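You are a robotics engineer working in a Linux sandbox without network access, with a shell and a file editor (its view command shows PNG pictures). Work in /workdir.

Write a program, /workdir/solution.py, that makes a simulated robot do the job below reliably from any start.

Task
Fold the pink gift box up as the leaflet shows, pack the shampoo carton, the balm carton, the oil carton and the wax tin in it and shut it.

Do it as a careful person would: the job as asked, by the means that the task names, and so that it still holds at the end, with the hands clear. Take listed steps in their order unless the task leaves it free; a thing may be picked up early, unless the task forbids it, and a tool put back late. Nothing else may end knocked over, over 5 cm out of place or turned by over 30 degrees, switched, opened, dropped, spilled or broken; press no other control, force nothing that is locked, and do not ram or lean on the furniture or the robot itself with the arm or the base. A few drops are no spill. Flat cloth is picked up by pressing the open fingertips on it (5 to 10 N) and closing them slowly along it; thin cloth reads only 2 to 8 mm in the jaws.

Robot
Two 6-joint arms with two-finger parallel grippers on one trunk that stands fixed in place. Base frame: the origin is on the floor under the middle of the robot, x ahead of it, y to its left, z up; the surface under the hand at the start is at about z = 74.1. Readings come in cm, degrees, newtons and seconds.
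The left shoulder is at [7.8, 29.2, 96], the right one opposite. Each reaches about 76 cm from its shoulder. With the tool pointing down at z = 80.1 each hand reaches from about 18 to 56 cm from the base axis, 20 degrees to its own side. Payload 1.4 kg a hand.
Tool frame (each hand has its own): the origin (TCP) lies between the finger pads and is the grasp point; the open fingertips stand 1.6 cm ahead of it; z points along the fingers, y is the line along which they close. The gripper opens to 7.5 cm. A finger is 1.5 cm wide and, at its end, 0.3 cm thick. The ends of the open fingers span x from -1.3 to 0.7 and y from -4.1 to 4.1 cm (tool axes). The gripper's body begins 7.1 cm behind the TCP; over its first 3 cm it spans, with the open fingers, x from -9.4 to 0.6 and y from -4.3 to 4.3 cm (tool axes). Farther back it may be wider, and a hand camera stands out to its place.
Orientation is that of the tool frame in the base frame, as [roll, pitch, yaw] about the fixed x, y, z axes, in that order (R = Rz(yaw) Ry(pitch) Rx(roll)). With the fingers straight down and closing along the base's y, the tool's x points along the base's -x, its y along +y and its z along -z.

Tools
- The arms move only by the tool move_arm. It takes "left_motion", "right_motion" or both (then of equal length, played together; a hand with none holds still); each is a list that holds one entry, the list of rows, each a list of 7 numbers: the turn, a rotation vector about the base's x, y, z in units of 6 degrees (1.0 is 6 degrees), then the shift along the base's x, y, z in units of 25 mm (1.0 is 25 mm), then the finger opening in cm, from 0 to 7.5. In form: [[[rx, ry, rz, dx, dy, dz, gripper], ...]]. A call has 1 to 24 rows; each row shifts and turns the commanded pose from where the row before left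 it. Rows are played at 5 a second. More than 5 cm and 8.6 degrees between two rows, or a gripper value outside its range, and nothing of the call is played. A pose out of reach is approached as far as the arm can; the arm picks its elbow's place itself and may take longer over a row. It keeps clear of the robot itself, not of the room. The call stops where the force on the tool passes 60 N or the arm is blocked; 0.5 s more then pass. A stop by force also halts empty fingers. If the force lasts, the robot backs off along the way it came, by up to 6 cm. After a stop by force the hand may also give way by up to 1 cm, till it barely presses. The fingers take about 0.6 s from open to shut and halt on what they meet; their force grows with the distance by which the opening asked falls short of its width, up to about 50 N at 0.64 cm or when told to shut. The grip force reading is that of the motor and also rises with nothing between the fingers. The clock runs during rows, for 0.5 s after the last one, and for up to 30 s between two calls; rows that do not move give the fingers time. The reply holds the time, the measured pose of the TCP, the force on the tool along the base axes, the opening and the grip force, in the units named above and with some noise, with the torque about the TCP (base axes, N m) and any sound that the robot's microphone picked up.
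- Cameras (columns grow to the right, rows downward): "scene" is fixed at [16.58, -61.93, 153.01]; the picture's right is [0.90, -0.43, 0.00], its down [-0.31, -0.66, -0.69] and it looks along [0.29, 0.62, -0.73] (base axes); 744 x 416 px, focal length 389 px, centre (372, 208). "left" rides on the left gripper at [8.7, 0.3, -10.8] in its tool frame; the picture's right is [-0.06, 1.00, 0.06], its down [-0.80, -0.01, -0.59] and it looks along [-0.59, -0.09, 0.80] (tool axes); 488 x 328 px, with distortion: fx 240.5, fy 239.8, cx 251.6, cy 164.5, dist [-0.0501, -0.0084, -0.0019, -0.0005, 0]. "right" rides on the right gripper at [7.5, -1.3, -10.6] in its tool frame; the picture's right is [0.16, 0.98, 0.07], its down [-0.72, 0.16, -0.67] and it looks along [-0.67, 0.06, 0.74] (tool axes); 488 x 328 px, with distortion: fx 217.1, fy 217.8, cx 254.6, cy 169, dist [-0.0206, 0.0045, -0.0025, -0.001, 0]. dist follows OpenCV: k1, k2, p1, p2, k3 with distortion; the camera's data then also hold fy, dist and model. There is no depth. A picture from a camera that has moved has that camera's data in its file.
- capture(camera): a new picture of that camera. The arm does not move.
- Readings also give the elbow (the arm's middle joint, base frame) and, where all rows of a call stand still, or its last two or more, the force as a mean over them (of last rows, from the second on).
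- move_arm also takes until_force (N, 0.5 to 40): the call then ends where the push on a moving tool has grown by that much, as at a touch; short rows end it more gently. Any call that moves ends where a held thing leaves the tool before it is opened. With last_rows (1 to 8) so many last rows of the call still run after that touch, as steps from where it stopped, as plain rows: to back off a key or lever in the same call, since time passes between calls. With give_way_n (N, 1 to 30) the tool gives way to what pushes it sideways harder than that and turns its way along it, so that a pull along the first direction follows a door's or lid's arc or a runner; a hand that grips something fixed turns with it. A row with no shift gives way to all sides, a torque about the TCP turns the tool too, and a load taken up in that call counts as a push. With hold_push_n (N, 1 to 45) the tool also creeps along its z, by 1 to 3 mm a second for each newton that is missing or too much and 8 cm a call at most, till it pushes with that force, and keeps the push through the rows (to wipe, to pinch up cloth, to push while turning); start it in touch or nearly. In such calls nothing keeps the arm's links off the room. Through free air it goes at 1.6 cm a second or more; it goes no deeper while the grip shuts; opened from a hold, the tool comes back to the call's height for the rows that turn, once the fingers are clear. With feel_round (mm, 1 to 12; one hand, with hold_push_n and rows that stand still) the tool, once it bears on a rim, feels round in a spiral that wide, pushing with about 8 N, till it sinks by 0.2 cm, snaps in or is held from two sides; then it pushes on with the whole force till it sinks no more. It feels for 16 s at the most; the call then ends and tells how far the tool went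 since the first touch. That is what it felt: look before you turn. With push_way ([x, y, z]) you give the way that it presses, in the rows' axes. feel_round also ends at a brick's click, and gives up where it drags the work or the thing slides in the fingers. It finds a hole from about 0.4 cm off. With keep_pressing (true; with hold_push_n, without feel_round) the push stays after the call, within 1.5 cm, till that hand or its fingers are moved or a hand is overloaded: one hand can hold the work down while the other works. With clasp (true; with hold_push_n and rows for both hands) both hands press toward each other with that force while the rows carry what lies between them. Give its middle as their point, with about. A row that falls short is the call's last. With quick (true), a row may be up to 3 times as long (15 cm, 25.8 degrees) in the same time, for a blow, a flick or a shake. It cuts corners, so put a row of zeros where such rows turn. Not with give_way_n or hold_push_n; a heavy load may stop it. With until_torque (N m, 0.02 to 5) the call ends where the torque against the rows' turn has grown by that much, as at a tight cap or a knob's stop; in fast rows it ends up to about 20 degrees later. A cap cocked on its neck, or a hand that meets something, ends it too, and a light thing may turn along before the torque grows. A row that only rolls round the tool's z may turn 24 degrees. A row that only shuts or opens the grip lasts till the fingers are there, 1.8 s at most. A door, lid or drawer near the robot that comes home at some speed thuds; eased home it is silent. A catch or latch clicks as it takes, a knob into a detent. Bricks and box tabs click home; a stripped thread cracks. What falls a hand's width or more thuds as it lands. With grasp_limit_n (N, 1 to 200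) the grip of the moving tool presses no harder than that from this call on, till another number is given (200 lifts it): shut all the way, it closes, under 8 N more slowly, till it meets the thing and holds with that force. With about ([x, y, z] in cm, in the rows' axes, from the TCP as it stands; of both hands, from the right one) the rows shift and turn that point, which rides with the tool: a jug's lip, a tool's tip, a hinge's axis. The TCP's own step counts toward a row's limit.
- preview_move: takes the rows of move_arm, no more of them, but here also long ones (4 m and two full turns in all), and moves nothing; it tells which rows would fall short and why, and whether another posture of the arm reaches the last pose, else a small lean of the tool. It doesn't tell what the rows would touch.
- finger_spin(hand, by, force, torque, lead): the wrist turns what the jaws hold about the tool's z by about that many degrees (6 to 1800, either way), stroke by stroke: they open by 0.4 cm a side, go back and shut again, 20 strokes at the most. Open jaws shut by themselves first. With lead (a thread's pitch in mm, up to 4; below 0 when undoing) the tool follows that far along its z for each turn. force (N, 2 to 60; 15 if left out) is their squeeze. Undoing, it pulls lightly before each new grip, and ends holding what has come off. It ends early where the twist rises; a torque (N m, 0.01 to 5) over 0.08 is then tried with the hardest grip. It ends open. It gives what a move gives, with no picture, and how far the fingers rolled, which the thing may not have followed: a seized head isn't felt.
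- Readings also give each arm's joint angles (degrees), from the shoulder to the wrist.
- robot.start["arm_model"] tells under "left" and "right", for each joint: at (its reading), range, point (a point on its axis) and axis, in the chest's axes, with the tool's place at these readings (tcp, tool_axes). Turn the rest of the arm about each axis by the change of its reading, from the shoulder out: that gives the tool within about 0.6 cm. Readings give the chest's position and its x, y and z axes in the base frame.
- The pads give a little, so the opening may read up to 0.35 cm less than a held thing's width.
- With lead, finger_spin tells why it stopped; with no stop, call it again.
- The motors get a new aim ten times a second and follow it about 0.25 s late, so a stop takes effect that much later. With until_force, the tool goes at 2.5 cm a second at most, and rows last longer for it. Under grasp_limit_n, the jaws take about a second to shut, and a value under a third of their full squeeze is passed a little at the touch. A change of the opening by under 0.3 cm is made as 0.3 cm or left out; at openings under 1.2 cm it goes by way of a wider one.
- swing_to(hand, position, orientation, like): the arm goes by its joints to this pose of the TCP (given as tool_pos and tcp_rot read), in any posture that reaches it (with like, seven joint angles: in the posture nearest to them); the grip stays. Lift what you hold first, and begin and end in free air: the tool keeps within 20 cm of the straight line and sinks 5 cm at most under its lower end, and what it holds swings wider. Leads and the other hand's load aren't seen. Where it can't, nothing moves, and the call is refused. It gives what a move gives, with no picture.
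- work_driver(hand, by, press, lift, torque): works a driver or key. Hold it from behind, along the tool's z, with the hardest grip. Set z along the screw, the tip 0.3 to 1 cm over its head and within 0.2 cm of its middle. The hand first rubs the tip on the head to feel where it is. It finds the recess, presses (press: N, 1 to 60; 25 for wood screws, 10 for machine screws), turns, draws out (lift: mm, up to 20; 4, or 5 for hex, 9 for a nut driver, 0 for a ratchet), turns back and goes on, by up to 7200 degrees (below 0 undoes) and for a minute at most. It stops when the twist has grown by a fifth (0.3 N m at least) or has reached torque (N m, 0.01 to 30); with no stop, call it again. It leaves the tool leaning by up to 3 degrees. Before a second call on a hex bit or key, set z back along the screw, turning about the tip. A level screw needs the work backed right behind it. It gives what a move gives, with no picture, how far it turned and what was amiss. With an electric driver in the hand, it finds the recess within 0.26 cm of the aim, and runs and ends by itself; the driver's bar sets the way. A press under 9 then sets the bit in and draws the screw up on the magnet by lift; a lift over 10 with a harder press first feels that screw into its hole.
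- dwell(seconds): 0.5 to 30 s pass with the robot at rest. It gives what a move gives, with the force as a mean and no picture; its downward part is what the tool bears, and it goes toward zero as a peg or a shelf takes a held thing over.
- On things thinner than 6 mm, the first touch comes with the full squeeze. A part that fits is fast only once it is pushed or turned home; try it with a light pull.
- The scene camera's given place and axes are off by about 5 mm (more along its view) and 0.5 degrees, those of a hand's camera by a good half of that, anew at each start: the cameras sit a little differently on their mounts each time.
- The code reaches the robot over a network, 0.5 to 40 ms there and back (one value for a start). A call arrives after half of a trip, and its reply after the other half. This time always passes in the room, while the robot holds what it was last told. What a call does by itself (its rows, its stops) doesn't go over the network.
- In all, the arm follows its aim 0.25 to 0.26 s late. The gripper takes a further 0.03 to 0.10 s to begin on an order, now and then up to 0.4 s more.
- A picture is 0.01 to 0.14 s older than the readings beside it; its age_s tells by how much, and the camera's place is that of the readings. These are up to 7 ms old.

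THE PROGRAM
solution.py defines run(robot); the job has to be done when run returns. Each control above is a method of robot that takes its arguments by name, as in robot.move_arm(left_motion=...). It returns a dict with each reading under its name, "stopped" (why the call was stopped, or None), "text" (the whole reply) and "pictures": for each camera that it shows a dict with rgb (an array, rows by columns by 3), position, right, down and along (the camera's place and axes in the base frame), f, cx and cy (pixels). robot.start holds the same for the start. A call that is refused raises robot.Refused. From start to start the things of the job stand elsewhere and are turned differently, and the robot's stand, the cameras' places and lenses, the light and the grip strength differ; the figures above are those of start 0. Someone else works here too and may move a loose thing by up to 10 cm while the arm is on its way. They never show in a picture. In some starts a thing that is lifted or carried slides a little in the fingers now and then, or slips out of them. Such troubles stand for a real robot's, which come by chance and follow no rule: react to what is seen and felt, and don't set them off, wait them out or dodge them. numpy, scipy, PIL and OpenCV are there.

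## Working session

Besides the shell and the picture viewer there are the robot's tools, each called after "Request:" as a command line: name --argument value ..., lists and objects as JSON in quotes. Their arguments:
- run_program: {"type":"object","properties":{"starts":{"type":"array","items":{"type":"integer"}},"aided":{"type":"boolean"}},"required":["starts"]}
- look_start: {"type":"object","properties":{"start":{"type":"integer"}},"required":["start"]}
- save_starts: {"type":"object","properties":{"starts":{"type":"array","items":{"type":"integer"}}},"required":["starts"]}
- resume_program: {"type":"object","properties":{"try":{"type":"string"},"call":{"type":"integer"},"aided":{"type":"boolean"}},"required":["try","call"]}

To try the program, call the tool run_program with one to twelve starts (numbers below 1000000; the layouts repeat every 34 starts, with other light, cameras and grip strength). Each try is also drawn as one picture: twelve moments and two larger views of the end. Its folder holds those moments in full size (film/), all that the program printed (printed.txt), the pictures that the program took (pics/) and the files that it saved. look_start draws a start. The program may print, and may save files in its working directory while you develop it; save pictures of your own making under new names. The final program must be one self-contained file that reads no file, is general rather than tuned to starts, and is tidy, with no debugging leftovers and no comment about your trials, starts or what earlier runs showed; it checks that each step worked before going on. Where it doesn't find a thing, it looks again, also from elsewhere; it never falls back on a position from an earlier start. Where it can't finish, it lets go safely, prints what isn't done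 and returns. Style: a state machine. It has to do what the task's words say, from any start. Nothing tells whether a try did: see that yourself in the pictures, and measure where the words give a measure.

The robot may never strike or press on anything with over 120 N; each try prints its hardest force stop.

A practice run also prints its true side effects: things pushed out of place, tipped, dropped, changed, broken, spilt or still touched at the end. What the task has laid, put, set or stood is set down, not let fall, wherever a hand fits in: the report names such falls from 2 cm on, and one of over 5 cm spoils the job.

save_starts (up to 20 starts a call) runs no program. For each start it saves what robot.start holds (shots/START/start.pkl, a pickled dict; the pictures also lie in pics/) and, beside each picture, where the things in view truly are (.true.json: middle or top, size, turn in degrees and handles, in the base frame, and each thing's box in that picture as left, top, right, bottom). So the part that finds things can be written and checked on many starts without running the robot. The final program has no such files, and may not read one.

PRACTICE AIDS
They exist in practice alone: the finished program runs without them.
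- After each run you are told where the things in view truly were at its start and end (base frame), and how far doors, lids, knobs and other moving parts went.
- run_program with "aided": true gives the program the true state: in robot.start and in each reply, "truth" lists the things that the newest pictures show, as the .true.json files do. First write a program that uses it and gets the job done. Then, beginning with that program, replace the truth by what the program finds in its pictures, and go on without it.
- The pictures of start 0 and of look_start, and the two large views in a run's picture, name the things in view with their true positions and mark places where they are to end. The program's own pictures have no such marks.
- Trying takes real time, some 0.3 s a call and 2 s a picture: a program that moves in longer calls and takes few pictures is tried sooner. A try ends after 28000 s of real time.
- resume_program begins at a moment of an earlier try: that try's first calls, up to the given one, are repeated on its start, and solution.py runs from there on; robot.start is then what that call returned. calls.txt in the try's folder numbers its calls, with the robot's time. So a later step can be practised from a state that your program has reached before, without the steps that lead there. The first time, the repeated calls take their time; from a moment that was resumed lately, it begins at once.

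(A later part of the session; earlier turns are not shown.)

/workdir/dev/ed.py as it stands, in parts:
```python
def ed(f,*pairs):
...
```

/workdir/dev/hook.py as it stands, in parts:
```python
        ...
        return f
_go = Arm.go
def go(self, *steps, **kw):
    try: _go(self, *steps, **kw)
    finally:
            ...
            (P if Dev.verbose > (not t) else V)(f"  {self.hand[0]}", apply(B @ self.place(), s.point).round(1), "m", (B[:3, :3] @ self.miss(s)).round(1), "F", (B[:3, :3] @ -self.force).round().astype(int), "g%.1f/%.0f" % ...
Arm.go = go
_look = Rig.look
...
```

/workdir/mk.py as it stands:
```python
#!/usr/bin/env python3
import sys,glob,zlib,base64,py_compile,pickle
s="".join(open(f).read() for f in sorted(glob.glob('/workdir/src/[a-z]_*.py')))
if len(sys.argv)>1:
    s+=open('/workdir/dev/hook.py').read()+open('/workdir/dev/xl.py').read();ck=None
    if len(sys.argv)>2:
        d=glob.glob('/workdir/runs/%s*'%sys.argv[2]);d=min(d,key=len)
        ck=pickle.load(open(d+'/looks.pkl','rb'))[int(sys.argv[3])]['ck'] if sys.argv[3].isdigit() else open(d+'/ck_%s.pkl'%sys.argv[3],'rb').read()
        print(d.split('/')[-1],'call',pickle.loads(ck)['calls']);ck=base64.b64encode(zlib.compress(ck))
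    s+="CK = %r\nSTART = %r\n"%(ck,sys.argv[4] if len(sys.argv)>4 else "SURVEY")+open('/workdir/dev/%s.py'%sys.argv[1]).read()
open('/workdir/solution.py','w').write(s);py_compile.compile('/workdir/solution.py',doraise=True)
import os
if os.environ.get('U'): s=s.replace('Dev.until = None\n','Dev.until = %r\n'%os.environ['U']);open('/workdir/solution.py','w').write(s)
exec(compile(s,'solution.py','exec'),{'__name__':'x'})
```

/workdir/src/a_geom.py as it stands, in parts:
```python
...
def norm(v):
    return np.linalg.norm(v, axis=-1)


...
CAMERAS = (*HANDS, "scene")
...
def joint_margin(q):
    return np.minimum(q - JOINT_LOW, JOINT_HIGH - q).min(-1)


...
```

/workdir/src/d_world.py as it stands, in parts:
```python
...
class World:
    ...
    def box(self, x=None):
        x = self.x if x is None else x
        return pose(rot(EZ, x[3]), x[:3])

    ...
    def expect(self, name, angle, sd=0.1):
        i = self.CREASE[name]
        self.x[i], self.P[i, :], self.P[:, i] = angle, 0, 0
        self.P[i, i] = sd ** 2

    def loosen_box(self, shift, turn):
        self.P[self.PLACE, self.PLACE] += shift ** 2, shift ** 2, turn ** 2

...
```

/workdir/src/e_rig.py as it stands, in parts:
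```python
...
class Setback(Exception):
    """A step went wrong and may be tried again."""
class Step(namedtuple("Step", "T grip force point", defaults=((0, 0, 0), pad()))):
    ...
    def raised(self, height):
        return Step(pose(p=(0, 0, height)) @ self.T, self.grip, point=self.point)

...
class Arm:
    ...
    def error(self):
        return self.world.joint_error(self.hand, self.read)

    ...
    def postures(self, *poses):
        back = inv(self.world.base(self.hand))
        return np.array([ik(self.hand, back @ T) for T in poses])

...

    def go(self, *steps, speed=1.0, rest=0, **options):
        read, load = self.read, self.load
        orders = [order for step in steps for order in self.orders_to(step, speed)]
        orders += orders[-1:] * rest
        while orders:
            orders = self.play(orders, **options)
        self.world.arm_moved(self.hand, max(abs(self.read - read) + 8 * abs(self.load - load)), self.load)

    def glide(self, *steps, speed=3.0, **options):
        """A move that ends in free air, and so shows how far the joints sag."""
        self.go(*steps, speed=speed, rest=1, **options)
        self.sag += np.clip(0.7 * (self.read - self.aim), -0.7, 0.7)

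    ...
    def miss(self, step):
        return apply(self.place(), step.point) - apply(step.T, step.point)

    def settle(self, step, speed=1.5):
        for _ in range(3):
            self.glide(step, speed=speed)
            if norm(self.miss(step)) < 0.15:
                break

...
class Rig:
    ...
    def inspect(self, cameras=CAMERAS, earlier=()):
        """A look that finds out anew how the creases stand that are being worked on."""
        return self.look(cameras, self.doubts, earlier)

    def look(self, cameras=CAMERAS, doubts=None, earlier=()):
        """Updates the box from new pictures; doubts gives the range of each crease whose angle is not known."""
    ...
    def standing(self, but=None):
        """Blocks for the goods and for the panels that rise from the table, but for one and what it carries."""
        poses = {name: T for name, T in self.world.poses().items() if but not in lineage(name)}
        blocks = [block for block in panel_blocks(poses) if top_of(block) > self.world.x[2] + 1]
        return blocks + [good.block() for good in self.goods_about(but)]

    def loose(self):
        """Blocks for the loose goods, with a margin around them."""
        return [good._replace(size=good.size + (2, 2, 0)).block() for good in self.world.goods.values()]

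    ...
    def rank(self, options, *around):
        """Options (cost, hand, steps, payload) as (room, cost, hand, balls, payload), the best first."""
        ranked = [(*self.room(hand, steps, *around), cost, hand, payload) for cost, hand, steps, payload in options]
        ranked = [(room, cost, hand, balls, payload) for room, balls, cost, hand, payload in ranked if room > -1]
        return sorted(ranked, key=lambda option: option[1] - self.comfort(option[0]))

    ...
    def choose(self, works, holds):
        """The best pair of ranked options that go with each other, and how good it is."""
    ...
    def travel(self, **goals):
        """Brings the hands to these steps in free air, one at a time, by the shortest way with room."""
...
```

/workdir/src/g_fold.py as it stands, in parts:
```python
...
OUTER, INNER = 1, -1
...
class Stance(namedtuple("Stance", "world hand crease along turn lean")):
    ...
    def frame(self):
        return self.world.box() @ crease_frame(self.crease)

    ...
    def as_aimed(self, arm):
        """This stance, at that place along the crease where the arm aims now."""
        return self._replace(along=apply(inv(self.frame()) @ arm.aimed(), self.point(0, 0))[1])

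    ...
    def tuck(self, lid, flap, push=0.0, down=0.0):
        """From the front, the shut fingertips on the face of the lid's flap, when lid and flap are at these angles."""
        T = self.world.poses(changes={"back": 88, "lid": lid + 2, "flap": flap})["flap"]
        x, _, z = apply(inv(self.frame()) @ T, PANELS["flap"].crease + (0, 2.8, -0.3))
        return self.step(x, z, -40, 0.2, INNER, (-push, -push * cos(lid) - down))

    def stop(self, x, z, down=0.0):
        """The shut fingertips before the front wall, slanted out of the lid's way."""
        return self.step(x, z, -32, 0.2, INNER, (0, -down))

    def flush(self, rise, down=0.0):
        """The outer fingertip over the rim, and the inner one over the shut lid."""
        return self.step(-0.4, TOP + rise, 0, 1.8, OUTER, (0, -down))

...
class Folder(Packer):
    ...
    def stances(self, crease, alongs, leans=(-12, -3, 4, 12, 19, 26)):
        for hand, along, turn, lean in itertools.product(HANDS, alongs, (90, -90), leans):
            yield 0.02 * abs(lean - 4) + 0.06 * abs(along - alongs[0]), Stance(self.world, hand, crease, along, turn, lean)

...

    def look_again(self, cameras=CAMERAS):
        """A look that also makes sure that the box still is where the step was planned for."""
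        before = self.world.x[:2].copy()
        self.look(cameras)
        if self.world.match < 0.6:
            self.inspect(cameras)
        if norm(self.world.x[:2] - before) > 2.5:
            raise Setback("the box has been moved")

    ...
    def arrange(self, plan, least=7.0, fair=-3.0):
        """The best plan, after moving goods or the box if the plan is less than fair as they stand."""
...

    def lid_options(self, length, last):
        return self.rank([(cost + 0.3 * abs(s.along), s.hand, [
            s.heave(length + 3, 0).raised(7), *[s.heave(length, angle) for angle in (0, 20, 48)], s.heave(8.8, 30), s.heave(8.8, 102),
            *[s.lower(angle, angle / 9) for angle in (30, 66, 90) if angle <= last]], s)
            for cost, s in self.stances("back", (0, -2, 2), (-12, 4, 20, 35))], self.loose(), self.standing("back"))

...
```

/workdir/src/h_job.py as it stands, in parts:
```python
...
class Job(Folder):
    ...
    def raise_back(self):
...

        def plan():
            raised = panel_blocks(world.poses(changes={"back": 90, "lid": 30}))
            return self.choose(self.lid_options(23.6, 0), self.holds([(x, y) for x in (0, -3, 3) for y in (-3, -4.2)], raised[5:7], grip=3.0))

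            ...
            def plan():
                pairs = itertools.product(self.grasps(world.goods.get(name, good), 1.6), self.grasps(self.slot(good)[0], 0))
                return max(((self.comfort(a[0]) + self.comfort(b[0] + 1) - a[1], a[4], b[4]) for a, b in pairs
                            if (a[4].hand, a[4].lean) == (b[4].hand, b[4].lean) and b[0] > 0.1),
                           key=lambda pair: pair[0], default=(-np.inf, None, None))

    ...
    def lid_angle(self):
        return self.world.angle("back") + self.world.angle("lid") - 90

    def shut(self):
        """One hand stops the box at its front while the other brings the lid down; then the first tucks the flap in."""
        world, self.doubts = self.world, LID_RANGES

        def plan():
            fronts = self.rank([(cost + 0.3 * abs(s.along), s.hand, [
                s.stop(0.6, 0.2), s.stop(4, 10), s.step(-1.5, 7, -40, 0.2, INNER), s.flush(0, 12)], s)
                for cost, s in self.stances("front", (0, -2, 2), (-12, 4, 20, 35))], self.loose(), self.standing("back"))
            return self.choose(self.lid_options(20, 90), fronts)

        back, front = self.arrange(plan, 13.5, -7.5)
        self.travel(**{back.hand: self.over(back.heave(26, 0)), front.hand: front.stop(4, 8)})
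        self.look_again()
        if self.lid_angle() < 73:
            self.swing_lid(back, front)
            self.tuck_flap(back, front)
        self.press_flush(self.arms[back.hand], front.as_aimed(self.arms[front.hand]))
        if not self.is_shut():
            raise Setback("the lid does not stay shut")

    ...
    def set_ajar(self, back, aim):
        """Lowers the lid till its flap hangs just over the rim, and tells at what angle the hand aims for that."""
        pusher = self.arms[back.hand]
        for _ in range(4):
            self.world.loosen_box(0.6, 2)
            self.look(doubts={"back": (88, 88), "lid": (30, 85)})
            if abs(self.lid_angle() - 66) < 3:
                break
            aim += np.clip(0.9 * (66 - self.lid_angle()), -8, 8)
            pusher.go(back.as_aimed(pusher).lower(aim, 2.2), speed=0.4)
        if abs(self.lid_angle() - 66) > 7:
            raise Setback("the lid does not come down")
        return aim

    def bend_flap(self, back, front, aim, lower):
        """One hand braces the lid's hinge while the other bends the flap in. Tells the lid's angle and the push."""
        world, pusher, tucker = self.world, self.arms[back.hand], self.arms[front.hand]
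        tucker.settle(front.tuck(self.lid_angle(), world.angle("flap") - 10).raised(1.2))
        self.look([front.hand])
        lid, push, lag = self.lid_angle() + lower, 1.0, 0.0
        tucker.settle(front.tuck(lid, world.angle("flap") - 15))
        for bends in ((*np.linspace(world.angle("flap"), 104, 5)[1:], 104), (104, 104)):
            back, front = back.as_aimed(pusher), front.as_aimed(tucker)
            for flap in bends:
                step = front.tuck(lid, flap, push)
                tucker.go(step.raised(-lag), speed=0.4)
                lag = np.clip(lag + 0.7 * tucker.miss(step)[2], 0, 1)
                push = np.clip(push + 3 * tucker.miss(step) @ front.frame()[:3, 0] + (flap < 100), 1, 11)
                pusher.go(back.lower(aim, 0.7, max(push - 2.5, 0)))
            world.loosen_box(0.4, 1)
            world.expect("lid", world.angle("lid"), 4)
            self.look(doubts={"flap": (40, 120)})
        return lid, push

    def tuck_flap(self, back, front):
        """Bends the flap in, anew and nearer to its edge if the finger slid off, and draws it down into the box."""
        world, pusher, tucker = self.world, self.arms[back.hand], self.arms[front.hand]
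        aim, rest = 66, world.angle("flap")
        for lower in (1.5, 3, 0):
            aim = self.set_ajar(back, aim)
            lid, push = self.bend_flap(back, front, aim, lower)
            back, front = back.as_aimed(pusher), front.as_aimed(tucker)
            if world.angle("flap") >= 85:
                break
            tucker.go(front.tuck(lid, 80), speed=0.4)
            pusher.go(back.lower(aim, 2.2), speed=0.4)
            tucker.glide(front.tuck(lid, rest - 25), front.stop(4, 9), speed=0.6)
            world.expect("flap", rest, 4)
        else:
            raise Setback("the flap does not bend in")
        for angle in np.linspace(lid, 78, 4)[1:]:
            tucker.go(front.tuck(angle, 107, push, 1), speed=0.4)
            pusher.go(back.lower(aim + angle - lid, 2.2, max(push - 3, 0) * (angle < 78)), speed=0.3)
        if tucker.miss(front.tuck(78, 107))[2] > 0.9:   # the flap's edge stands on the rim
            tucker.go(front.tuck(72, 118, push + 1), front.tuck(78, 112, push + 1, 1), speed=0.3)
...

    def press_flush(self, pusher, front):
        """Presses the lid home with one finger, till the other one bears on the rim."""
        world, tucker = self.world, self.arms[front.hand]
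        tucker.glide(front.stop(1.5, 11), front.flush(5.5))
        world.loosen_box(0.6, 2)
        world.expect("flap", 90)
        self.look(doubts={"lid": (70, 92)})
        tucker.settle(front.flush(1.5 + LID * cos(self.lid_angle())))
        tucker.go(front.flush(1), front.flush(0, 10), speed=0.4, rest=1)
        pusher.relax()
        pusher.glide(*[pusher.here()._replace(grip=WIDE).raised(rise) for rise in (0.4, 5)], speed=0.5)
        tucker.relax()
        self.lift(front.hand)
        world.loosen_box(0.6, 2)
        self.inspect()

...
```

```bash
cd /workdir && cat > /tmp/e.py <<'E'
exec(open('dev/ed.py').read())
ed('src/e_rig.py',
'''    def go(self, *steps, speed=1.0, rest=0, **options):
        read, load = self.read, self.load
''','''    def check_reach(self, steps):
        if joint_margin(self.postures(*[step.T for step in steps]) - self.error()).min() < -7:
            raise Setback(f"the {self.hand} arm can't reach there")

    def go(self, *steps, **options):
        self.check_reach(steps)
        self.move(steps, **options)

    def move(self, steps, speed=1.0, rest=0, **options):
        read, load = self.read, self.load
''',
"self.go(*steps, speed=speed, rest=1, **options)","self.move(steps, speed, 1, **options)",
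'''    def settle(self, step, speed=1.5):
''','''    def settle(self, step, speed=1.5):
        self.check_reach([step])
''')
ed('src/g_fold.py',
"def lid_options(self, length, last):","def lid_options(self, length, last, alongs=(0, -2, 2)):",
'self.stances("back", (0, -2, 2), (-12','self.stances("back", alongs, (-12',
'''    def look_again(self, cameras=CAMERAS):
        """A look that also makes sure that the box still is where the step was planned for."""
        before = self.world.x[:2].copy()
        self.look(cameras)
        if self.world.match < 0.6:
            self.inspect(cameras)
        if norm(self.world.x[:2] - before) > 2.5:
''','''    def look_again(self, cameras=CAMERAS, doubts=None):
        """A look that also makes sure that the box still is where the step was planned for."""
        before = self.world.x[:2].copy()
        self.look(cameras, doubts)
        if self.world.match < 0.6 and not doubts:
            self.inspect(cameras)
        if norm(self.world.x[:2] - before) > 2.5 or self.world.match < 0.35:
''')
ed('src/h_job.py',
("        def plan():\n            fronts = ","        self.travel(**{back.hand"),
'''        def plan(along):   # the hands face each other, or they would turn the box
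            fronts = self.rank([(cost + 0.3 * abs(along), s.hand, [
                s.stop(0.6, 0.2), s.stop(4, 10), s.step(-1.5, 7, -40, 0.2, INNER), s.flush(0, 12)], s)
                for cost, s in self.stances("front", [-along], (-12, 4, 20, 35))], self.loose(), self.standing("back"))
            return self.choose(self.lid_options(20, 90, [along]), fronts)

        back, front = self.arrange(lambda: max(map(plan, (0, -2, 2)), key=lambda pair: pair[0]), 13.5, -7.5)
''',
'self.look(doubts={"back": (88, 88), "lid": (30, 85)})','self.look_again(doubts={"back": (88, 88), "lid": (30, 85)})',
("    def bend_flap(self","    def press_flush"),
'''    def bend_flap(self, back, front, aim, lower):
        """One hand braces the lid's hinge while the other bends the flap in. Tells the lid's angle and the two forces."""
        world, pusher, tucker = self.world, self.arms[back.hand], self.arms[front.hand]
        tucker.settle(front.tuck(self.lid_angle(), world.angle("flap") - 10).raised(1.2))
        self.look([front.hand])
        lid, push, spare, lag = self.lid_angle() + lower, 1.0, 2.5, 0.0
        tucker.settle(front.tuck(lid, world.angle("flap") - 15))
        for bends in ((*np.linspace(world.angle("flap"), 104, 5)[1:], 104), (104, 104)):
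            back, front = back.as_aimed(pusher), front.as_aimed(tucker)
            for flap in bends:
                step = front.tuck(lid, flap, push)
                tucker.go(step.raised(-lag), speed=0.4)
                lag = np.clip(lag + 0.7 * tucker.miss(step)[2], 0, 1)
                push = np.clip(push + 3 * tucker.miss(step) @ front.frame()[:3, 0] + (flap < 100), 1, 11)
                spare = np.clip(spare - 3 * pusher.miss(back.lower(aim)) @ back.frame()[:3, 0], 2, 8)
                pusher.go(back.lower(aim, 0.7, max(push - spare, 0)))
            world.loosen_box(0.4, 1)
            world.expect("lid", world.angle("lid"), 4)
            self.look_again(doubts={"flap": (40, 120)})
        return lid, push, max(push - spare, 0)

    def tuck_flap(self, back, front):
        """Bends the flap in, anew from another place on it if the finger slid off, and draws it down into the box."""
        world, pusher, tucker = self.world, self.arms[back.hand], self.arms[front.hand]
        aim, rest = 66, world.angle("flap")
        for lower in (1.5, 3, 0):
            aim = self.set_ajar(back, aim)
            lid, push, brace = self.bend_flap(back, front, aim, lower)
            back, front = back.as_aimed(pusher), front.as_aimed(tucker)
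            if world.angle("flap") >= 85:
                break
            tucker.go(front.tuck(lid, 90, push / 2), speed=0.4)
            pusher.go(back.lower(aim, 2.2), speed=0.4)
            tucker.glide(front.tuck(lid, 80), front.tuck(lid, rest - 25), front.stop(4, 9), speed=0.6)
            world.expect("flap", rest, 4)
        else:
            raise Setback("the flap does not bend in")
        for angle in np.linspace(lid, 78, 4)[1:]:
            tucker.go(front.tuck(angle, 107, push, 1), speed=0.4)
            pusher.go(back.lower(aim + angle - lid, 2.2, brace * (angle < 78)), speed=0.3)
        if tucker.miss(front.tuck(78, 107))[2] > 0.9:   # the flap's edge stands on the rim
            tucker.go(front.tuck(72, 118, push + 1), front.tuck(78, 112, push + 1, 1), speed=0.3)
        tucker.go(front.tuck(75, 92), front.tuck(74, 50), speed=0.4)
        pusher.go(back.lower(max(aim, 66) + 19, 4), speed=0.3)

''')
s=open('dev/hook.py').read()
s=s.replace("_go = Arm.go\ndef go(self, *steps, **kw):\n    try: _go(self, *steps, **kw)","_go = Arm.move\ndef go(self, steps, *a, **kw):\n    try: _go(self, steps, *a, **kw)").replace("Arm.go = go","Arm.move = go")
open('dev/hook.py','w').write(s)
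E
python3 /tmp/e.py; grep -n "def joint_margin" -A4 src/a_geom.py; grep -n "def ik" -A26 src/a_geom.py; ./mk.py x2 105_start1 124 SHUT
```

```text
149:def joint_margin(q):
150-    return np.minimum(q - JOINT_LOW, JOINT_HIGH - q).min(-1)
151-
152-
153-def arm_balls():
133:def ik(hand, T):
134-    s = SIDE[hand]
135-    wrist = apply(T, (-4.4, 0, -16.63)) - SHOULDER[hand]
136-    M = rot(EZ, -heading(wrist)) @ T[:3, :3] @ DOWN
137-    pitch = heading((M[2, 2], M[0, 2]))
138-    roll = np.degrees(np.arcsin(np.clip(-M[1, 2], -1, 1)))
139-    out, up = norm(wrist[:2]) - 2 + 7.4 * sin(pitch), wrist[2] + 7.4 * cos(pitch)
140-    a, b = 26.4, np.hypot(24.5, 6)
141-    stretch = (out * out + up * up - a * a - b * b) / (2 * a * b)
142-    bend = np.degrees(np.arccos(np.clip(stretch, -1, 1))) - 60 * max(stretch - 1, 0)
143-    shoulder = heading((up, out)) - heading((a + b * cos(bend), b * sin(bend)))
144-    elbow = bend + heading((24.5, 6))
145-    return np.array([-s * heading(wrist), shoulder, elbow, 180 + pitch - shoulder - elbow,
146-                     90 + s * roll, s * heading((M[1, 1], M[1, 0]))])
147-
148-
149-def joint_margin(q):
150-    return np.minimum(q - JOINT_LOW, JOINT_HIGH - q).min(-1)
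151-
152-
153-def arm_balls():
154-    """Balls that cover an arm: frame, place in it, radius, which finger carries it, and whether it is a finger's blade."""
155-    balls = []
156-    for k in (1, -1):
157-        balls += [(6, x, k * y, z, r, k, 1) for x, y, z, r in (
158-            (-0.1, 0.1, 1.1, 0.5), (-0.5, 0.3, 0, 0.9), (-0.5, 0.5, -1.5, 1.0), (-2.2, 0.4, -1.6, 0.9),
159-            (-0.9, 1.1, -3.3, 1.4), (-3.4, 1.0, -3.6, 1.4))]
105_start1 call 1128
```

```bash
cd /workdir && ./mk.py x1
```

```text
(no output)
```

Request:
run_program --starts '[22,23,24,25,26,27,28,6]' --aided true

```text
start 22: the program ran to its end; ended at 1869 s after 1275 calls; force stops 1, the hardest at 60 N; side effects: care box inner is still touched; care box flap is still touched; picture: runs/108_start22/film.png
truly, at the start (base frame, cm): pink gift box middle [44.0, 9.3, 73.6], turned 171.0 degrees; shampoo carton middle [48.3, 35.1, 74.5], turned -117.0 degrees; pink gift box inside top [44.0, 9.2, 73.8], turned 171.0 degrees; balm carton middle [55.4, -33.6, 74.6], turned -74.0 degrees; oil carton middle [41.0, -29.2, 74.5], turned -90.0 degrees; wax tin middle [35.9, 39.0, 74.6], turned 158.0 degrees; pink gift box right lid wing middle [30.4, -9.7, 73.6], turned to 0.0 degrees (shut 90.0, open 0.0); pink gift box right back ear middle [31.0, 0.7, 73.6], turned to 0.0 degrees (shut 90.0, open 0.0); pink gift box right front ear middle [34.2, 21.7, 73.6], turned to -0.0 degrees (shut 90.0, open 0.0); pink gift box right side middle [32.6, 11.1, 73.6], turned to -0.0 degrees (shut 90.0, open 0.0); pink gift box lid middle [40.9, -11.0, 73.6], turned to -0.0 degrees (shut 90.0, open 0.0); pink gift box back wall middle [42.4, -1.1, 73.6], turned to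 -0.0 degrees (shut 90.0, open 0.0); pink gift box lid flap middle [39.4, -20.4, 73.6], turned to 0.0 degrees (shut 90.0, open 0.0); pink gift box front wall middle [45.6, 19.7, 73.6], turned to -0.0 degrees (shut 90.0, open 0.0); pink gift box wall top middle [46.0, 22.4, 73.6], turned to -0.0 degrees (shut 90.0, open 0.0); pink gift box inner wall middle [46.4, 25.0, 73.6], turned to -0.0 degrees (shut 90.0, open 0.0)
truly, at the end (base frame, cm): pink gift box wall top middle [36.8, 17.8, 82.5], turned to 93.0 degrees (shut 90.0, open 0.0); pink gift box lid flap middle [35.4, 17.4, 83.4], turned to -104.9 degrees (shut 90.0, open 0.0); pink gift box front wall middle [37.4, 18.9, 80.5], turned to 89.4 degrees (shut 90.0, open 0.0); pink gift box inner wall middle [36.7, 18.9, 80.4], turned to 86.1 degrees (shut 90.0, open 0.0); pink gift box right front ear middle [37.0, 24.4, 83.3], turned to 89.6 degrees (shut 90.0, open 0.0); pink gift box lid middle [28.3, 18.4, 81.3], turned to 95.6 degrees (shut 90.0, open 0.0); pink gift box right side middle [29.2, 27.3, 84.0], turned to 89.8 degrees (shut 90.0, open 0.0); pink gift box left side middle [29.3, 11.1, 75.5], turned to 89.8 degrees (shut 90.0, open 0.0); pink gift box back wall middle [21.0, 19.6, 78.9], turned to 87.3 degrees (shut 90.0, open 0.0); leaflet middle [80.6, 14.2, 86.7], turned -87.0 degrees
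truly, parts that move: pink gift box right lid wing turns from 90 (shut) to 0 (open) degrees: 0 at the start, 0 to 172 on the way, 89.3 at the end; pink gift box right back ear turns from 90 (shut) to 0 (open) degrees: 0 at the start, -32.1 to 172 on the way, 91.2 at the end; pink gift box right front ear turns from 90 (shut) to 0 (open) degrees: -0 at the start, -31.7 to 172 on the way, 89.6 at the end; pink gift box right side turns from 90 (shut) to 0 (open) degrees: -0 at the start, -0 to 149.8 on the way, 89.8 at the end; pink gift box lid turns from 90 (shut) to 0 (open) degrees: -0 at the start, -0.1 to 95.7 on the way, 95.6 at the end; pink gift box back wall turns from 90 (shut) to 0 (open) degrees: -0 at the start, -0.1 to 90.6 on the way, 87.3 at the end; pink gift box lid flap turns from 90 (shut) to 0 (open) degrees: 0 at the start, -124.7 to 140.3 on the way, -104.9 at the end; pink gift box front wall turns from 90 (shut) to 0 (open) degrees: -0 at the start, -0.1 to 90.6 on the way, 89.4 at the end

start 23: the program ran to its end; ended at 2058 s after 1330 calls; force stops 0; side effects: care box front is still touched; care box inner is still touched; care box flap is still touched; picture: runs/108_start23/film.png
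truly, at the start (base frame, cm): pink gift box middle [48.4, -10.6, 74.4], turned -14.0 degrees; shampoo carton middle [42.6, -39.4, 75.3], turned -98.0 degrees; pink gift box inside top [48.4, -10.4, 74.5], turned -14.0 degrees; balm carton middle [41.4, 43.5, 75.3], turned -115.0 degrees; oil carton middle [53.3, -38.1, 75.3], turned 148.0 degrees; wax tin middle [42.1, 29.6, 75.2], turned 28.0 degrees; pink gift box left front ear middle [34.5, -18.1, 74.4], turned to -0.0 degrees (shut 90.0, open 0.0); pink gift box left side middle [37.2, -7.7, 74.4], turned to 0.0 degrees (shut 90.0, open 0.0); pink gift box left back ear middle [39.9, 2.5, 74.4], turned to 0.0 degrees (shut 90.0, open 0.0); pink gift box left lid wing middle [43.4, 12.2, 74.4], turned to 0.0 degrees (shut 90.0, open 0.0); pink gift box front wall middle [45.7, -20.8, 74.4], turned to -0.0 degrees (shut 90.0, open 0.0); pink gift box wall top middle [45.1, -23.4, 74.4], turned to -0.0 degrees (shut 90.0, open 0.0); pink gift box inner wall middle [44.4, -25.9, 74.4], turned to 0.0 degrees (shut 90.0, open 0.0); pink gift box back wall middle [51.0, -0.4, 74.4], turned to -0.0 degrees (shut 90.0, open 0.0); pink gift box lid middle [53.5, 9.3, 74.4], turned to 0.0 degrees (shut 90.0, open 0.0); pink gift box right front ear middle [56.8, -23.8, 74.4], turned to -0.0 degrees (shut 90.0, open 0.0)
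truly, at the end (base frame, cm): pink gift box middle [31.4, -27.5, 87.5], turned 0.0 degrees; pink gift box wall top middle [33.0, -35.1, 92.3], turned to 95.1 degrees (shut 90.0, open 0.0); pink gift box lid flap middle [33.3, -33.6, 93.5], turned to -107.4 degrees (shut 90.0, open 0.0); pink gift box front wall middle [32.2, -35.6, 90.2], turned to 89.3 degrees (shut 90.0, open 0.0); pink gift box inner wall middle [32.2, -34.9, 90.1], turned to 84.2 degrees (shut 90.0, open 0.0); pink gift box left front ear middle [26.4, -35.2, 92.0], turned to 89.6 degrees (shut 90.0, open 0.0); pink gift box lid middle [32.7, -26.6, 91.6], turned to 95.1 degrees (shut 90.0, open 0.0); pink gift box left side middle [23.5, -27.4, 92.6], turned to 91.5 degrees (shut 90.0, open 0.0); pink gift box left lid wing middle [23.8, -26.9, 92.6], turned to 88.0 degrees (shut 90.0, open 0.0); pink gift box right side middle [40.8, -27.4, 86.9], turned to 89.8 degrees (shut 90.0, open 0.0)
truly, parts that move: pink gift box left front ear turns from 90 (shut) to 0 (open) degrees: -0 at the start, -52.5 to 172 on the way, 89.6 at the end; pink gift box left side turns from 90 (shut) to 0 (open) degrees: 0 at the start, 0 to 155.7 on the way, 91.5 at the end; pink gift box left back ear turns from 90 (shut) to 0 (open) degrees: 0 at the start, -52.9 to 172 on the way, 89.4 at the end; pink gift box left lid wing turns from 90 (shut) to 0 (open) degrees: 0 at the start, 0 to 172 on the way, 88 at the end; pink gift box front wall turns from 90 (shut) to 0 (open) degrees: -0 at the start, -0.1 to 90.6 on the way, 89.3 at the end; pink gift box wall top turns from 90 (shut) to 0 (open) degrees: -0 at the start, -0 to 110.9 on the way, 95.1 at the end; pink gift box inner wall turns from 90 (shut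) to 0 (open) degrees: 0 at the start, 0 to 110.3 on the way, 84.2 at the end; pink gift box back wall turns from 90 (shut) to 0 (open) degrees: -0 at the start, -1.9 to 90.6 on the way, 87.2 at the end

start 24: the program ran to its end; ended at 834 s after 593 calls; force stops 1, the hardest at 60 N; side effects: care box is still touched; picture: runs/108_start24/film.png
truly, at the start (base frame, cm): pink gift box middle [43.6, -4.5, 74.6], turned 24.0 degrees; shampoo carton middle [43.4, 33.5, 75.6], turned 152.0 degrees; pink gift box inside top [43.5, -4.3, 74.7], turned 24.0 degrees; balm carton middle [63.0, -29.8, 75.5], turned -172.0 degrees; oil carton middle [41.0, -28.5, 75.6], turned -159.0 degrees; wax tin middle [59.5, 31.9, 75.6], turned 79.0 degrees; pink gift box left side middle [33.0, -9.2, 74.6], turned to 0.0 degrees (shut 90.0, open 0.0); pink gift box lid middle [35.3, 14.3, 74.6], turned to -0.0 degrees (shut 90.0, open 0.0); pink gift box lid flap middle [31.4, 23.0, 74.6], turned to 0.0 degrees (shut 90.0, open 0.0); pink gift box left front ear middle [37.4, -19.0, 74.6], turned to -0.0 degrees (shut 90.0, open 0.0); pink gift box right lid wing middle [44.7, 18.8, 74.6], turned to 0.0 degrees (shut 90.0, open 0.0); pink gift box left lid wing middle [25.5, 10.3, 74.6], turned to 0.0 degrees (shut 90.0, open 0.0); pink gift box left back ear middle [28.8, 0.4, 74.6], turned to 0.0 degrees (shut 90.0, open 0.0); pink gift box back wall middle [39.3, 5.1, 74.6], turned to -0.0 degrees (shut 90.0, open 0.0); pink gift box front wall middle [47.8, -14.1, 74.6], turned to -0.0 degrees (shut 90.0, open 0.0); pink gift box right back ear middle [49.8, 9.7, 74.6], turned to 0.0 degrees (shut 90.0, open 0.0)
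truly, at the end (base frame, cm): pink gift box middle [39.9, -10.0, 74.6], turned 15.0 degrees; shampoo carton middle [43.4, 33.5, 75.6], turned 152.0 degrees; balm carton middle [63.0, -29.8, 75.5], turned -172.0 degrees; oil carton middle [48.0, -28.7, 75.6], turned -160.0 degrees; wax tin middle [59.5, 31.9, 75.6], turned 79.0 degrees; pink gift box back wall middle [37.2, 0.2, 74.6], turned to 0.1 degrees (shut 90.0, open 0.0); pink gift box left back ear middle [31.7, -4.1, 76.8], turned to 90.6 degrees (shut 90.0, open 0.0); pink gift box right back ear middle [44.2, -0.9, 76.9], turned to 92.0 degrees (shut 90.0, open 0.0); pink gift box left side middle [31.1, -12.3, 76.9], turned to 91.6 degrees (shut 90.0, open 0.0); pink gift box right side middle [48.7, -7.7, 76.9], turned to 89.4 degrees (shut 90.0, open 0.0); pink gift box wall top middle [41.8, -17.6, 79.3], turned to 80.2 degrees (shut 90.0, open 0.0); pink gift box front wall middle [41.9, -17.9, 76.9], turned to 89.5 degrees (shut 90.0, open 0.0); pink gift box lid middle [34.7, 9.9, 74.6], turned to -0.1 degrees (shut 90.0, open 0.0); pink gift box left lid wing middle [24.4, 7.5, 74.6], turned to -0.0 degrees (shut 90.0, open 0.0); pink gift box right lid wing middle [44.8, 12.8, 74.6], turned to 0.1 degrees (shut 90.0, open 0.0); pink gift box lid flap middle [32.3, 19.1, 74.6], turned to 0.0 degrees (shut 90.0, open 0.0)
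truly, parts that move: pink gift box left side turns from 90 (shut) to 0 (open) degrees: 0 at the start, 0 to 156 on the way, 91.6 at the end; pink gift box lid turns from 90 (shut) to 0 (open) degrees: -0 at the start, -0.4 to 0.1 on the way, -0.1 at the end; pink gift box lid flap turns from 90 (shut) to 0 (open) degrees: 0 at the start, 0 to 0 on the way, 0 at the end; pink gift box left front ear turns from 90 (shut) to 0 (open) degrees: -0 at the start, -54.1 to 172 on the way, 89.6 at the end; pink gift box right lid wing turns from 90 (shut) to 0 (open) degrees: 0 at the start, 0 to 0.1 on the way, 0.1 at the end; pink gift box left lid wing turns from 90 (shut) to 0 (open) degrees: 0 at the start, 0 to 0 on the way, -0 at the end; pink gift box left back ear turns from 90 (shut) to 0 (open) degrees: 0 at the start, -54.4 to 172 on the way, 90.6 at the end; pink gift box back wall turns from 90 (shut) to 0 (open) degrees: -0 at the start, -0.6 to 0.4 on the way, 0.1 at the end

start 25: the program ran to its end; ended at 1880 s after 1410 calls; force stops 1, the hardest at 60 N; side effects: care box lid is still touched; picture: runs/108_start25/film.png
truly, at the start (base frame, cm): pink gift box middle [39.8, -5.1, 74.2], turned 8.0 degrees; shampoo carton middle [55.7, -33.9, 75.2], turned -102.0 degrees; pink gift box inside top [39.8, -5.0, 74.4], turned 8.0 degrees; balm carton middle [29.6, -35.8, 75.2], turned 55.0 degrees; oil carton middle [48.1, 43.0, 75.2], turned -130.0 degrees; wax tin middle [37.6, 29.5, 75.2], turned -136.0 degrees; pink gift box left lid wing middle [26.5, 14.0, 74.2], turned to 0.0 degrees (shut 90.0, open 0.0); pink gift box lid middle [37.0, 15.2, 74.2], turned to 0.0 degrees (shut 90.0, open 0.0); pink gift box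 back wall middle [38.4, 5.3, 74.2], turned to -0.0 degrees (shut 90.0, open 0.0); pink gift box left back ear middle [27.0, 3.6, 74.2], turned to 0.0 degrees (shut 90.0, open 0.0); pink gift box left front ear middle [29.9, -17.4, 74.2], turned to 0.0 degrees (shut 90.0, open 0.0); pink gift box lid flap middle [35.6, 24.6, 74.2], turned to -0.0 degrees (shut 90.0, open 0.0); pink gift box left side middle [28.4, -6.8, 74.2], turned to -0.0 degrees (shut 90.0, open 0.0); pink gift box right lid wing middle [47.3, 17.0, 74.2], turned to 0.0 degrees (shut 90.0, open 0.0); pink gift box front wall middle [41.3, -15.6, 74.2], turned to 0.0 degrees (shut 90.0, open 0.0); pink gift box wall top middle [41.7, -18.2, 74.2], turned to 0.0 degrees (shut 90.0, open 0.0)
truly, at the end (base frame, cm): pink gift box middle [38.9, -9.3, 74.2], turned -26.0 degrees; pink gift box lid middle [39.3, -8.4, 80.8], turned to 79.4 degrees (shut 90.0, open 0.0); pink gift box lid flap middle [35.4, -16.3, 81.4], turned to 53.5 degrees (shut 90.0, open 0.0); pink gift box back wall middle [42.5, -1.8, 76.6], turned to 86.5 degrees (shut 90.0, open 0.0); pink gift box wall top middle [35.4, -16.3, 79.0], turned to 83.3 degrees (shut 90.0, open 0.0); pink gift box left back ear middle [36.5, 0.6, 76.6], turned to 89.9 degrees (shut 90.0, open 0.0); pink gift box front wall middle [35.2, -16.6, 76.6], turned to 89.4 degrees (shut 90.0, open 0.0); pink gift box left lid wing middle [31.1, -5.1, 79.1], turned to 87.7 degrees (shut 90.0, open 0.0); pink gift box left side middle [30.6, -5.2, 76.6], turned to 89.5 degrees (shut 90.0, open 0.0); leaflet middle [71.2, 7.4, 87.4], turned -84.0 degrees
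truly, parts that move: pink gift box left lid wing turns from 90 (shut) to 0 (open) degrees: 0 at the start, 0 to 172 on the way, 87.7 at the end; pink gift box lid turns from 90 (shut) to 0 (open) degrees: 0 at the start, -0.4 to 88 on the way, 79.4 at the end; pink gift box back wall turns from 90 (shut) to 0 (open) degrees: -0 at the start, -0.6 to 90.6 on the way, 86.5 at the end; pink gift box left back ear turns from 90 (shut) to 0 (open) degrees: 0 at the start, -26.9 to 172 on the way, 89.9 at the end; pink gift box left front ear turns from 90 (shut) to 0 (open) degrees: 0 at the start, -26.9 to 172 on the way, 89.6 at the end; pink gift box lid flap turns from 90 (shut) to 0 (open) degrees: -0 at the start, -0 to 137.1 on the way, 53.5 at the end; pink gift box left side turns from 90 (shut) to 0 (open) degrees: -0 at the start, -0 to 148.4 on the way, 89.5 at the end; pink gift box right lid wing turns from 90 (shut) to 0 (open) degrees: 0 at the start, 0 to 172 on the way, 94.1 at the end

start 26: the program ran to its end; ended at 1862 s after 1358 calls; force stops 0; side effects: none; picture: runs/108_start26/film.png
truly, at the start (base frame, cm): pink gift box middle [42.6, 0.8, 74.0], turned 26.0 degrees; shampoo carton middle [60.3, 33.0, 75.1], turned 154.0 degrees; pink gift box inside top [42.5, 0.9, 74.2], turned 26.0 degrees; balm carton middle [42.7, -48.5, 74.9], turned -82.0 degrees; oil carton middle [49.0, -38.0, 75.0], turned -32.0 degrees; wax tin middle [36.4, 38.8, 74.9], turned -41.0 degrees; pink gift box left front ear middle [36.9, -13.9, 74.0], turned to -0.0 degrees (shut 90.0, open 0.0); pink gift box back wall middle [38.1, 10.3, 74.0], turned to 0.0 degrees (shut 90.0, open 0.0); pink gift box left back ear middle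 [27.7, 5.2, 74.0], turned to 0.0 degrees (shut 90.0, open 0.0); pink gift box left lid wing middle [24.1, 15.0, 74.0], turned to 0.0 degrees (shut 90.0, open 0.0); pink gift box lid middle [33.7, 19.3, 74.0], turned to 0.0 degrees (shut 90.0, open 0.0); pink gift box left side middle [32.2, -4.2, 74.0], turned to 0.0 degrees (shut 90.0, open 0.0); pink gift box wall top middle [48.3, -11.1, 74.0], turned to 0.0 degrees (shut 90.0, open 0.0); pink gift box inner wall middle [49.5, -13.5, 74.0], turned to 0.0 degrees (shut 90.0, open 0.0); pink gift box front wall middle [47.2, -8.7, 74.0], turned to -0.0 degrees (shut 90.0, open 0.0); pink gift box lid flap middle [29.6, 27.9, 74.0], turned to 0.0 degrees (shut 90.0, open 0.0)
truly, at the end (base frame, cm): pink gift box middle [42.1, 2.1, 74.0], turned -5.0 degrees; shampoo carton middle [43.9, 7.0, 75.4], turned 177.0 degrees; pink gift box inside top [42.1, 2.2, 74.2], turned -5.0 degrees; balm carton middle [36.4, 3.1, 75.2], turned 87.0 degrees; oil carton middle [47.6, 0.2, 75.3], turned 87.0 degrees; wax tin middle [41.8, 0.6, 75.2], turned -170.0 degrees; pink gift box wall top middle [41.4, -5.8, 78.7], turned to 86.6 degrees (shut 90.0, open 0.0); pink gift box lid middle [42.8, 10.7, 85.0], turned to 55.5 degrees (shut 90.0, open 0.0); pink gift box left lid wing middle [34.1, 9.6, 84.8], turned to 93.8 degrees (shut 90.0, open 0.0); pink gift box front wall middle [41.4, -6.1, 76.4], turned to 89.4 degrees (shut 90.0, open 0.0); pink gift box inner wall middle [41.5, -5.4, 76.4], turned to 92.5 degrees (shut 90.0, open 0.0); pink gift box lid flap middle [42.5, 6.9, 93.6], turned to 29.3 degrees (shut 90.0, open 0.0); pink gift box left back ear middle [36.3, 10.5, 76.4], turned to 88.3 degrees (shut 90.0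, open 0.0); pink gift box back wall middle [42.9, 11.6, 75.9], turned to 52.6 degrees (shut 90.0, open 0.0); pink gift box left side middle [33.0, 2.8, 76.4], turned to 90.0 degrees (shut 90.0, open 0.0); pink gift box right lid wing middle [51.4, 8.1, 84.8], turned to 87.6 degrees (shut 90.0, open 0.0)
truly, parts that move: pink gift box left front ear turns from 90 (shut) to 0 (open) degrees: -0 at the start, -73.8 to 172 on the way, 89.6 at the end; pink gift box back wall turns from 90 (shut) to 0 (open) degrees: 0 at the start, -1.3 to 90.8 on the way, 52.6 at the end; pink gift box left back ear turns from 90 (shut) to 0 (open) degrees: 0 at the start, -74.1 to 172 on the way, 88.3 at the end; pink gift box left lid wing turns from 90 (shut) to 0 (open) degrees: 0 at the start, 0 to 172 on the way, 93.8 at the end; pink gift box lid turns from 90 (shut) to 0 (open) degrees: 0 at the start, -0.8 to 91.4 on the way, 55.5 at the end; pink gift box left side turns from 90 (shut) to 0 (open) degrees: 0 at the start, 0 to 161.7 on the way, 90 at the end; pink gift box wall top turns from 90 (shut) to 0 (open) degrees: 0 at the start, -0.2 to 112.1 on the way, 86.6 at the end; pink gift box inner wall turns from 90 (shut) to 0 (open) degrees: 0 at the start, 0 to 110.5 on the way, 92.5 at the end

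start 27: the program ran to its end; ended at 1770 s after 1232 calls; force stops 1, the hardest at 66 N; side effects: care box on the floor; picture: runs/108_start27/film.png
truly, at the start (base frame, cm): pink gift box middle [50.4, -15.5, 74.8], turned 12.0 degrees; shampoo carton middle [53.7, 34.9, 75.7], turned 172.0 degrees; pink gift box inside top [50.4, -15.3, 75.0], turned 12.0 degrees; balm carton middle [48.9, -47.2, 75.8], turned 79.0 degrees; oil carton middle [60.2, -39.7, 75.8], turned 141.0 degrees; wax tin middle [50.1, 25.2, 75.8], turned 102.0 degrees; pink gift box left front ear middle [41.4, -28.4, 74.8], turned to -0.0 degrees (shut 90.0, open 0.0); pink gift box lid flap middle [44.1, 13.9, 74.8], turned to 0.0 degrees (shut 90.0, open 0.0)
truly, at the end (base frame, cm): pink gift box middle [40.0, -23.0, 5.9], turned 91.0 degrees; shampoo carton middle [29.2, -20.0, 2.5], turned -88.0 degrees; pink gift box inside top [39.8, -23.0, 5.9], turned 91.0 degrees; balm carton middle [26.5, -27.0, 4.8], turned -63.0 degrees; oil carton middle [22.7, -22.1, 5.0], turned -131.0 degrees; wax tin middle [32.9, -26.3, 3.8], turned 125.0 degrees
truly, parts that move: pink gift box left front ear turns from 90 (shut) to 0 (open) degrees: -0 at the start, -56.4 to 172 on the way, 89.6 at the end; pink gift box lid flap turns from 90 (shut) to 0 (open) degrees: 0 at the start, -127.9 to 144 on the way, -80.9 at the end; pink gift box left side turns from 90 (shut) to 0 (open) degrees: 0 at the start, 0 to 157 on the way, 91.6 at the end; pink gift box inner wall turns from 90 (shut) to 0 (open) degrees: 0 at the start, 0 to 110.6 on the way, 98.3 at the end; pink gift box wall top turns from 90 (shut) to 0 (open) degrees: -0 at the start, -0.1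 to 104.8 on the way, 80.7 at the end; pink gift box front wall turns from 90 (shut) to 0 (open) degrees: -0 at the start, -0.1 to 91.2 on the way, 89.5 at the end; pink gift box left back ear turns from 90 (shut) to 0 (open) degrees: 0 at the start, -56.8 to 172 on the way, 89.5 at the end; pink gift box right front ear turns from 90 (shut) to 0 (open) degrees: -0 at the start, -43.5 to 172 on the way, 89.6 at the end

start 28: the program ran to its end; ended at 1808 s after 1278 calls; force stops 0; side effects: care box front is still touched; care box lid is still touched; picture: runs/108_start28/film.png
truly, at the start (base frame, cm): pink gift box middle [42.4, -10.6, 74.6], turned -15.0 degrees; shampoo carton middle [35.9, 24.9, 75.5], turned 126.0 degrees; pink gift box inside top [42.4, -10.4, 74.7], turned -15.0 degrees; balm carton middle [40.0, -43.2, 75.5], turned -92.0 degrees; oil carton middle [38.8, -55.3, 75.6], turned -12.0 degrees; wax tin middle [31.5, 35.4, 75.6], turned -171.0 degrees; pink gift box left back ear middle [33.9, 2.4, 74.6], turned to 0.0 degrees (shut 90.0, open 0.0); pink gift box left side middle [31.2, -7.7, 74.6], turned to 0.0 degrees (shut 90.0, open 0.0); pink gift box left lid wing middle [37.5, 12.2, 74.6], turned to 0.0 degrees (shut 90.0, open 0.0); pink gift box left front ear middle [28.5, -18.1, 74.6], turned to -0.0 degrees (shut 90.0, open 0.0); pink gift box back wall middle [45.0, -0.4, 74.6], turned to -0.0 degrees (shut 90.0, open 0.0); pink gift box front wall middle [39.7, -20.8, 74.6], turned to -0.0 degrees (shut 90.0, open 0.0); pink gift box wall top middle [39.0, -23.4, 74.6], turned to -0.0 degrees (shut 90.0, open 0.0); pink gift box inner wall middle [38.4, -26.0, 74.6], turned to 0.0 degrees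 (shut 90.0, open 0.0); pink gift box lid middle [47.5, 9.3, 74.6], turned to 0.0 degrees (shut 90.0, open 0.0); pink gift box right front ear middle [50.8, -23.9, 74.6], turned to -0.0 degrees (shut 90.0, open 0.0)
truly, at the end (base frame, cm): pink gift box middle [41.3, -18.5, 74.6], turned -2.0 degrees; shampoo carton middle [42.8, -13.5, 75.8], turned 170.0 degrees; pink gift box inside top [41.3, -18.3, 74.7], turned -2.0 degrees; balm carton middle [35.5, -16.6, 75.8], turned -93.0 degrees; oil carton middle [47.3, -20.6, 75.9], turned 88.0 degrees; wax tin middle [41.8, -18.3, 75.9], turned -100.0 degrees; pink gift box front wall middle [41.0, -26.7, 77.0], turned to 89.4 degrees (shut 90.0, open 0.0); pink gift box inner wall middle [41.0, -26.0, 77.1], turned to 95.4 degrees (shut 90.0, open 0.0); pink gift box lid middle [41.5, -13.1, 85.1], turned to 59.8 degrees (shut 90.0, open 0.0); pink gift box wall top middle [41.0, -26.3, 79.3], turned to 83.6 degrees (shut 90.0, open 0.0); pink gift box back wall middle [41.7, -9.4, 76.8], turned to 66.8 degrees (shut 90.0, open 0.0); pink gift box left back ear middle [35.1, -10.7, 76.9], turned to 95.1 degrees (shut 90.0, open 0.0); pink gift box left lid wing middle [32.7, -14.3, 84.2], turned to 88.2 degrees (shut 90.0, open 0.0); pink gift box right back ear middle [48.1, -11.3, 76.9], turned to 97.7 degrees (shut 90.0, open 0.0); pink gift box right lid wing middle [50.2, -15.0, 84.2], turned to 87.9 degrees (shut 90.0, open 0.0); pink gift box lid flap middle [41.4, -16.9, 93.0], turned to -59.2 degrees (shut 90.0, open 0.0)
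truly, parts that move: pink gift box left back ear turns from 90 (shut) to 0 (open) degrees: 0 at the start, -31.2 to 172 on the way, 95.1 at the end; pink gift box left side turns from 90 (shut) to 0 (open) degrees: 0 at the start, 0 to 149.6 on the way, 89.7 at the end; pink gift box left lid wing turns from 90 (shut) to 0 (open) degrees: 0 at the start, 0 to 172 on the way, 88.2 at the end; pink gift box left front ear turns from 90 (shut) to 0 (open) degrees: -0 at the start, -30.8 to 172 on the way, 89.6 at the end; pink gift box back wall turns from 90 (shut) to 0 (open) degrees: -0 at the start, -0.9 to 90.7 on the way, 66.8 at the end; pink gift box front wall turns from 90 (shut) to 0 (open) degrees: -0 at the start, -0.1 to 90.8 on the way, 89.4 at the end; pink gift box wall top turns from 90 (shut) to 0 (open) degrees: -0 at the start, -0.1 to 109.9 on the way, 83.6 at the end; pink gift box inner wall turns from 90 (shut) to 0 (open) degrees: 0 at the start, 0 to 108.3 on the way, 95.4 at the end

start 6: the program ran to its end; ended at 2875 s after 2721 calls; force stops 0; side effects: none; picture: runs/108_start6/film.png
truly, at the start (base frame, cm): pink gift box middle [50.7, 5.0, 74.1], turned 0.0 degrees; shampoo carton middle [42.9, 43.4, 75.0], turned 44.0 degrees; pink gift box inside top [50.7, 5.2, 74.3], turned 0.0 degrees; balm carton middle [38.0, -36.3, 75.1], turned -124.0 degrees; oil carton middle [59.1, -35.0, 75.1], turned 164.0 degrees; wax tin middle [32.5, -5.3, 75.1], turned -33.0 degrees; pink gift box left back ear middle [39.2, 15.5, 74.1], turned to 0.0 degrees (shut 90.0, open 0.0); pink gift box left side middle [39.2, 5.0, 74.1], turned to 0.0 degrees (shut 90.0, open 0.0); pink gift box left lid wing middle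 [40.2, 25.8, 74.1], turned to 0.0 degrees (shut 90.0, open 0.0); pink gift box back wall middle [50.7, 15.6, 74.1], turned to -0.0 degrees (shut 90.0, open 0.0); pink gift box left front ear middle [39.2, -5.7, 74.1], turned to -0.0 degrees (shut 90.0, open 0.0); pink gift box lid middle [50.7, 25.6, 74.1], turned to 0.0 degrees (shut 90.0, open 0.0); pink gift box inner wall middle [50.7, -10.8, 74.1], turned to 0.0 degrees (shut 90.0, open 0.0); pink gift box front wall middle [50.7, -5.5, 74.1], turned to -0.0 degrees (shut 90.0, open 0.0); pink gift box wall top middle [50.7, -8.2, 74.1], turned to -0.0 degrees (shut 90.0, open 0.0); pink gift box lid flap middle [50.6, 35.1, 74.1], turned to 0.0 degrees (shut 90.0, open 0.0)
truly, at the end (base frame, cm): pink gift box middle [35.7, 2.0, 74.1], turned -21.0 degrees; shampoo carton middle [42.9, 43.4, 75.0], turned 44.0 degrees; pink gift box inside top [35.8, 2.2, 74.3], turned -21.0 degrees; balm carton middle [38.0, -36.3, 75.1], turned -124.0 degrees; wax tin middle [35.3, -24.2, 75.1], turned -129.0 degrees; pink gift box right front ear middle [41.0, -11.5, 76.4], turned to -4.8 degrees (shut 90.0, open 0.0); pink gift box right side middle [44.6, -1.4, 76.4], turned to 81.1 degrees (shut 90.0, open 0.0); pink gift box front wall middle [32.0, -7.8, 74.1], turned to 0.1 degrees (shut 90.0, open 0.0); pink gift box wall top middle [31.0, -10.4, 74.1], turned to -0.0 degrees (shut 90.0, open 0.0); pink gift box inner wall middle [30.1, -12.8, 74.1], turned to -0.0 degrees (shut 90.0, open 0.0); pink gift box right back ear middle [48.5, 8.3, 76.4], turned to -4.8 degrees (shut 90.0, open 0.0); pink gift box back wall middle [39.4, 11.8, 74.1], turned to 0.0 degrees (shut 90.0, open 0.0); pink gift box left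 side middle [27.0, 5.3, 76.5], turned to 85.1 degrees (shut 90.0, open 0.0); pink gift box left lid wing middle [33.3, 25.2, 74.1], turned to 0.1 degrees (shut 90.0, open 0.0); pink gift box left front ear middle [22.7, -4.5, 76.4], turned to -10.1 degrees (shut 90.0, open 0.0); pink gift box lid flap middle [46.4, 30.1, 74.1], turned to 0.0 degrees (shut 90.0, open 0.0)
truly, parts that move: pink gift box left back ear turns from 90 (shut) to 0 (open) degrees: 0 at the start, -27.8 to 0.2 on the way, -10.1 at the end; pink gift box left side turns from 90 (shut) to 0 (open) degrees: 0 at the start, 0 to 145.9 on the way, 85.1 at the end; pink gift box left lid wing turns from 90 (shut) to 0 (open) degrees: 0 at the start, 0 to 0.1 on the way, 0.1 at the end; pink gift box back wall turns from 90 (shut) to 0 (open) degrees: -0 at the start, -0.8 to 0.2 on the way, 0 at the end; pink gift box left front ear turns from 90 (shut) to 0 (open) degrees: -0 at the start, -27.8 to -0 on the way, -10.1 at the end; pink gift box lid turns from 90 (shut) to 0 (open) degrees: 0 at the start, -0.2 to 0.1 on the way, 0.1 at the end; pink gift box inner wall turns from 90 (shut) to 0 (open) degrees: 0 at the start, 0 to 0 on the way, -0 at the end; pink gift box front wall turns from 90 (shut) to 0 (open) degrees: -0 at the start, -0 to 0.2 on the way, 0.1 at the end
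```

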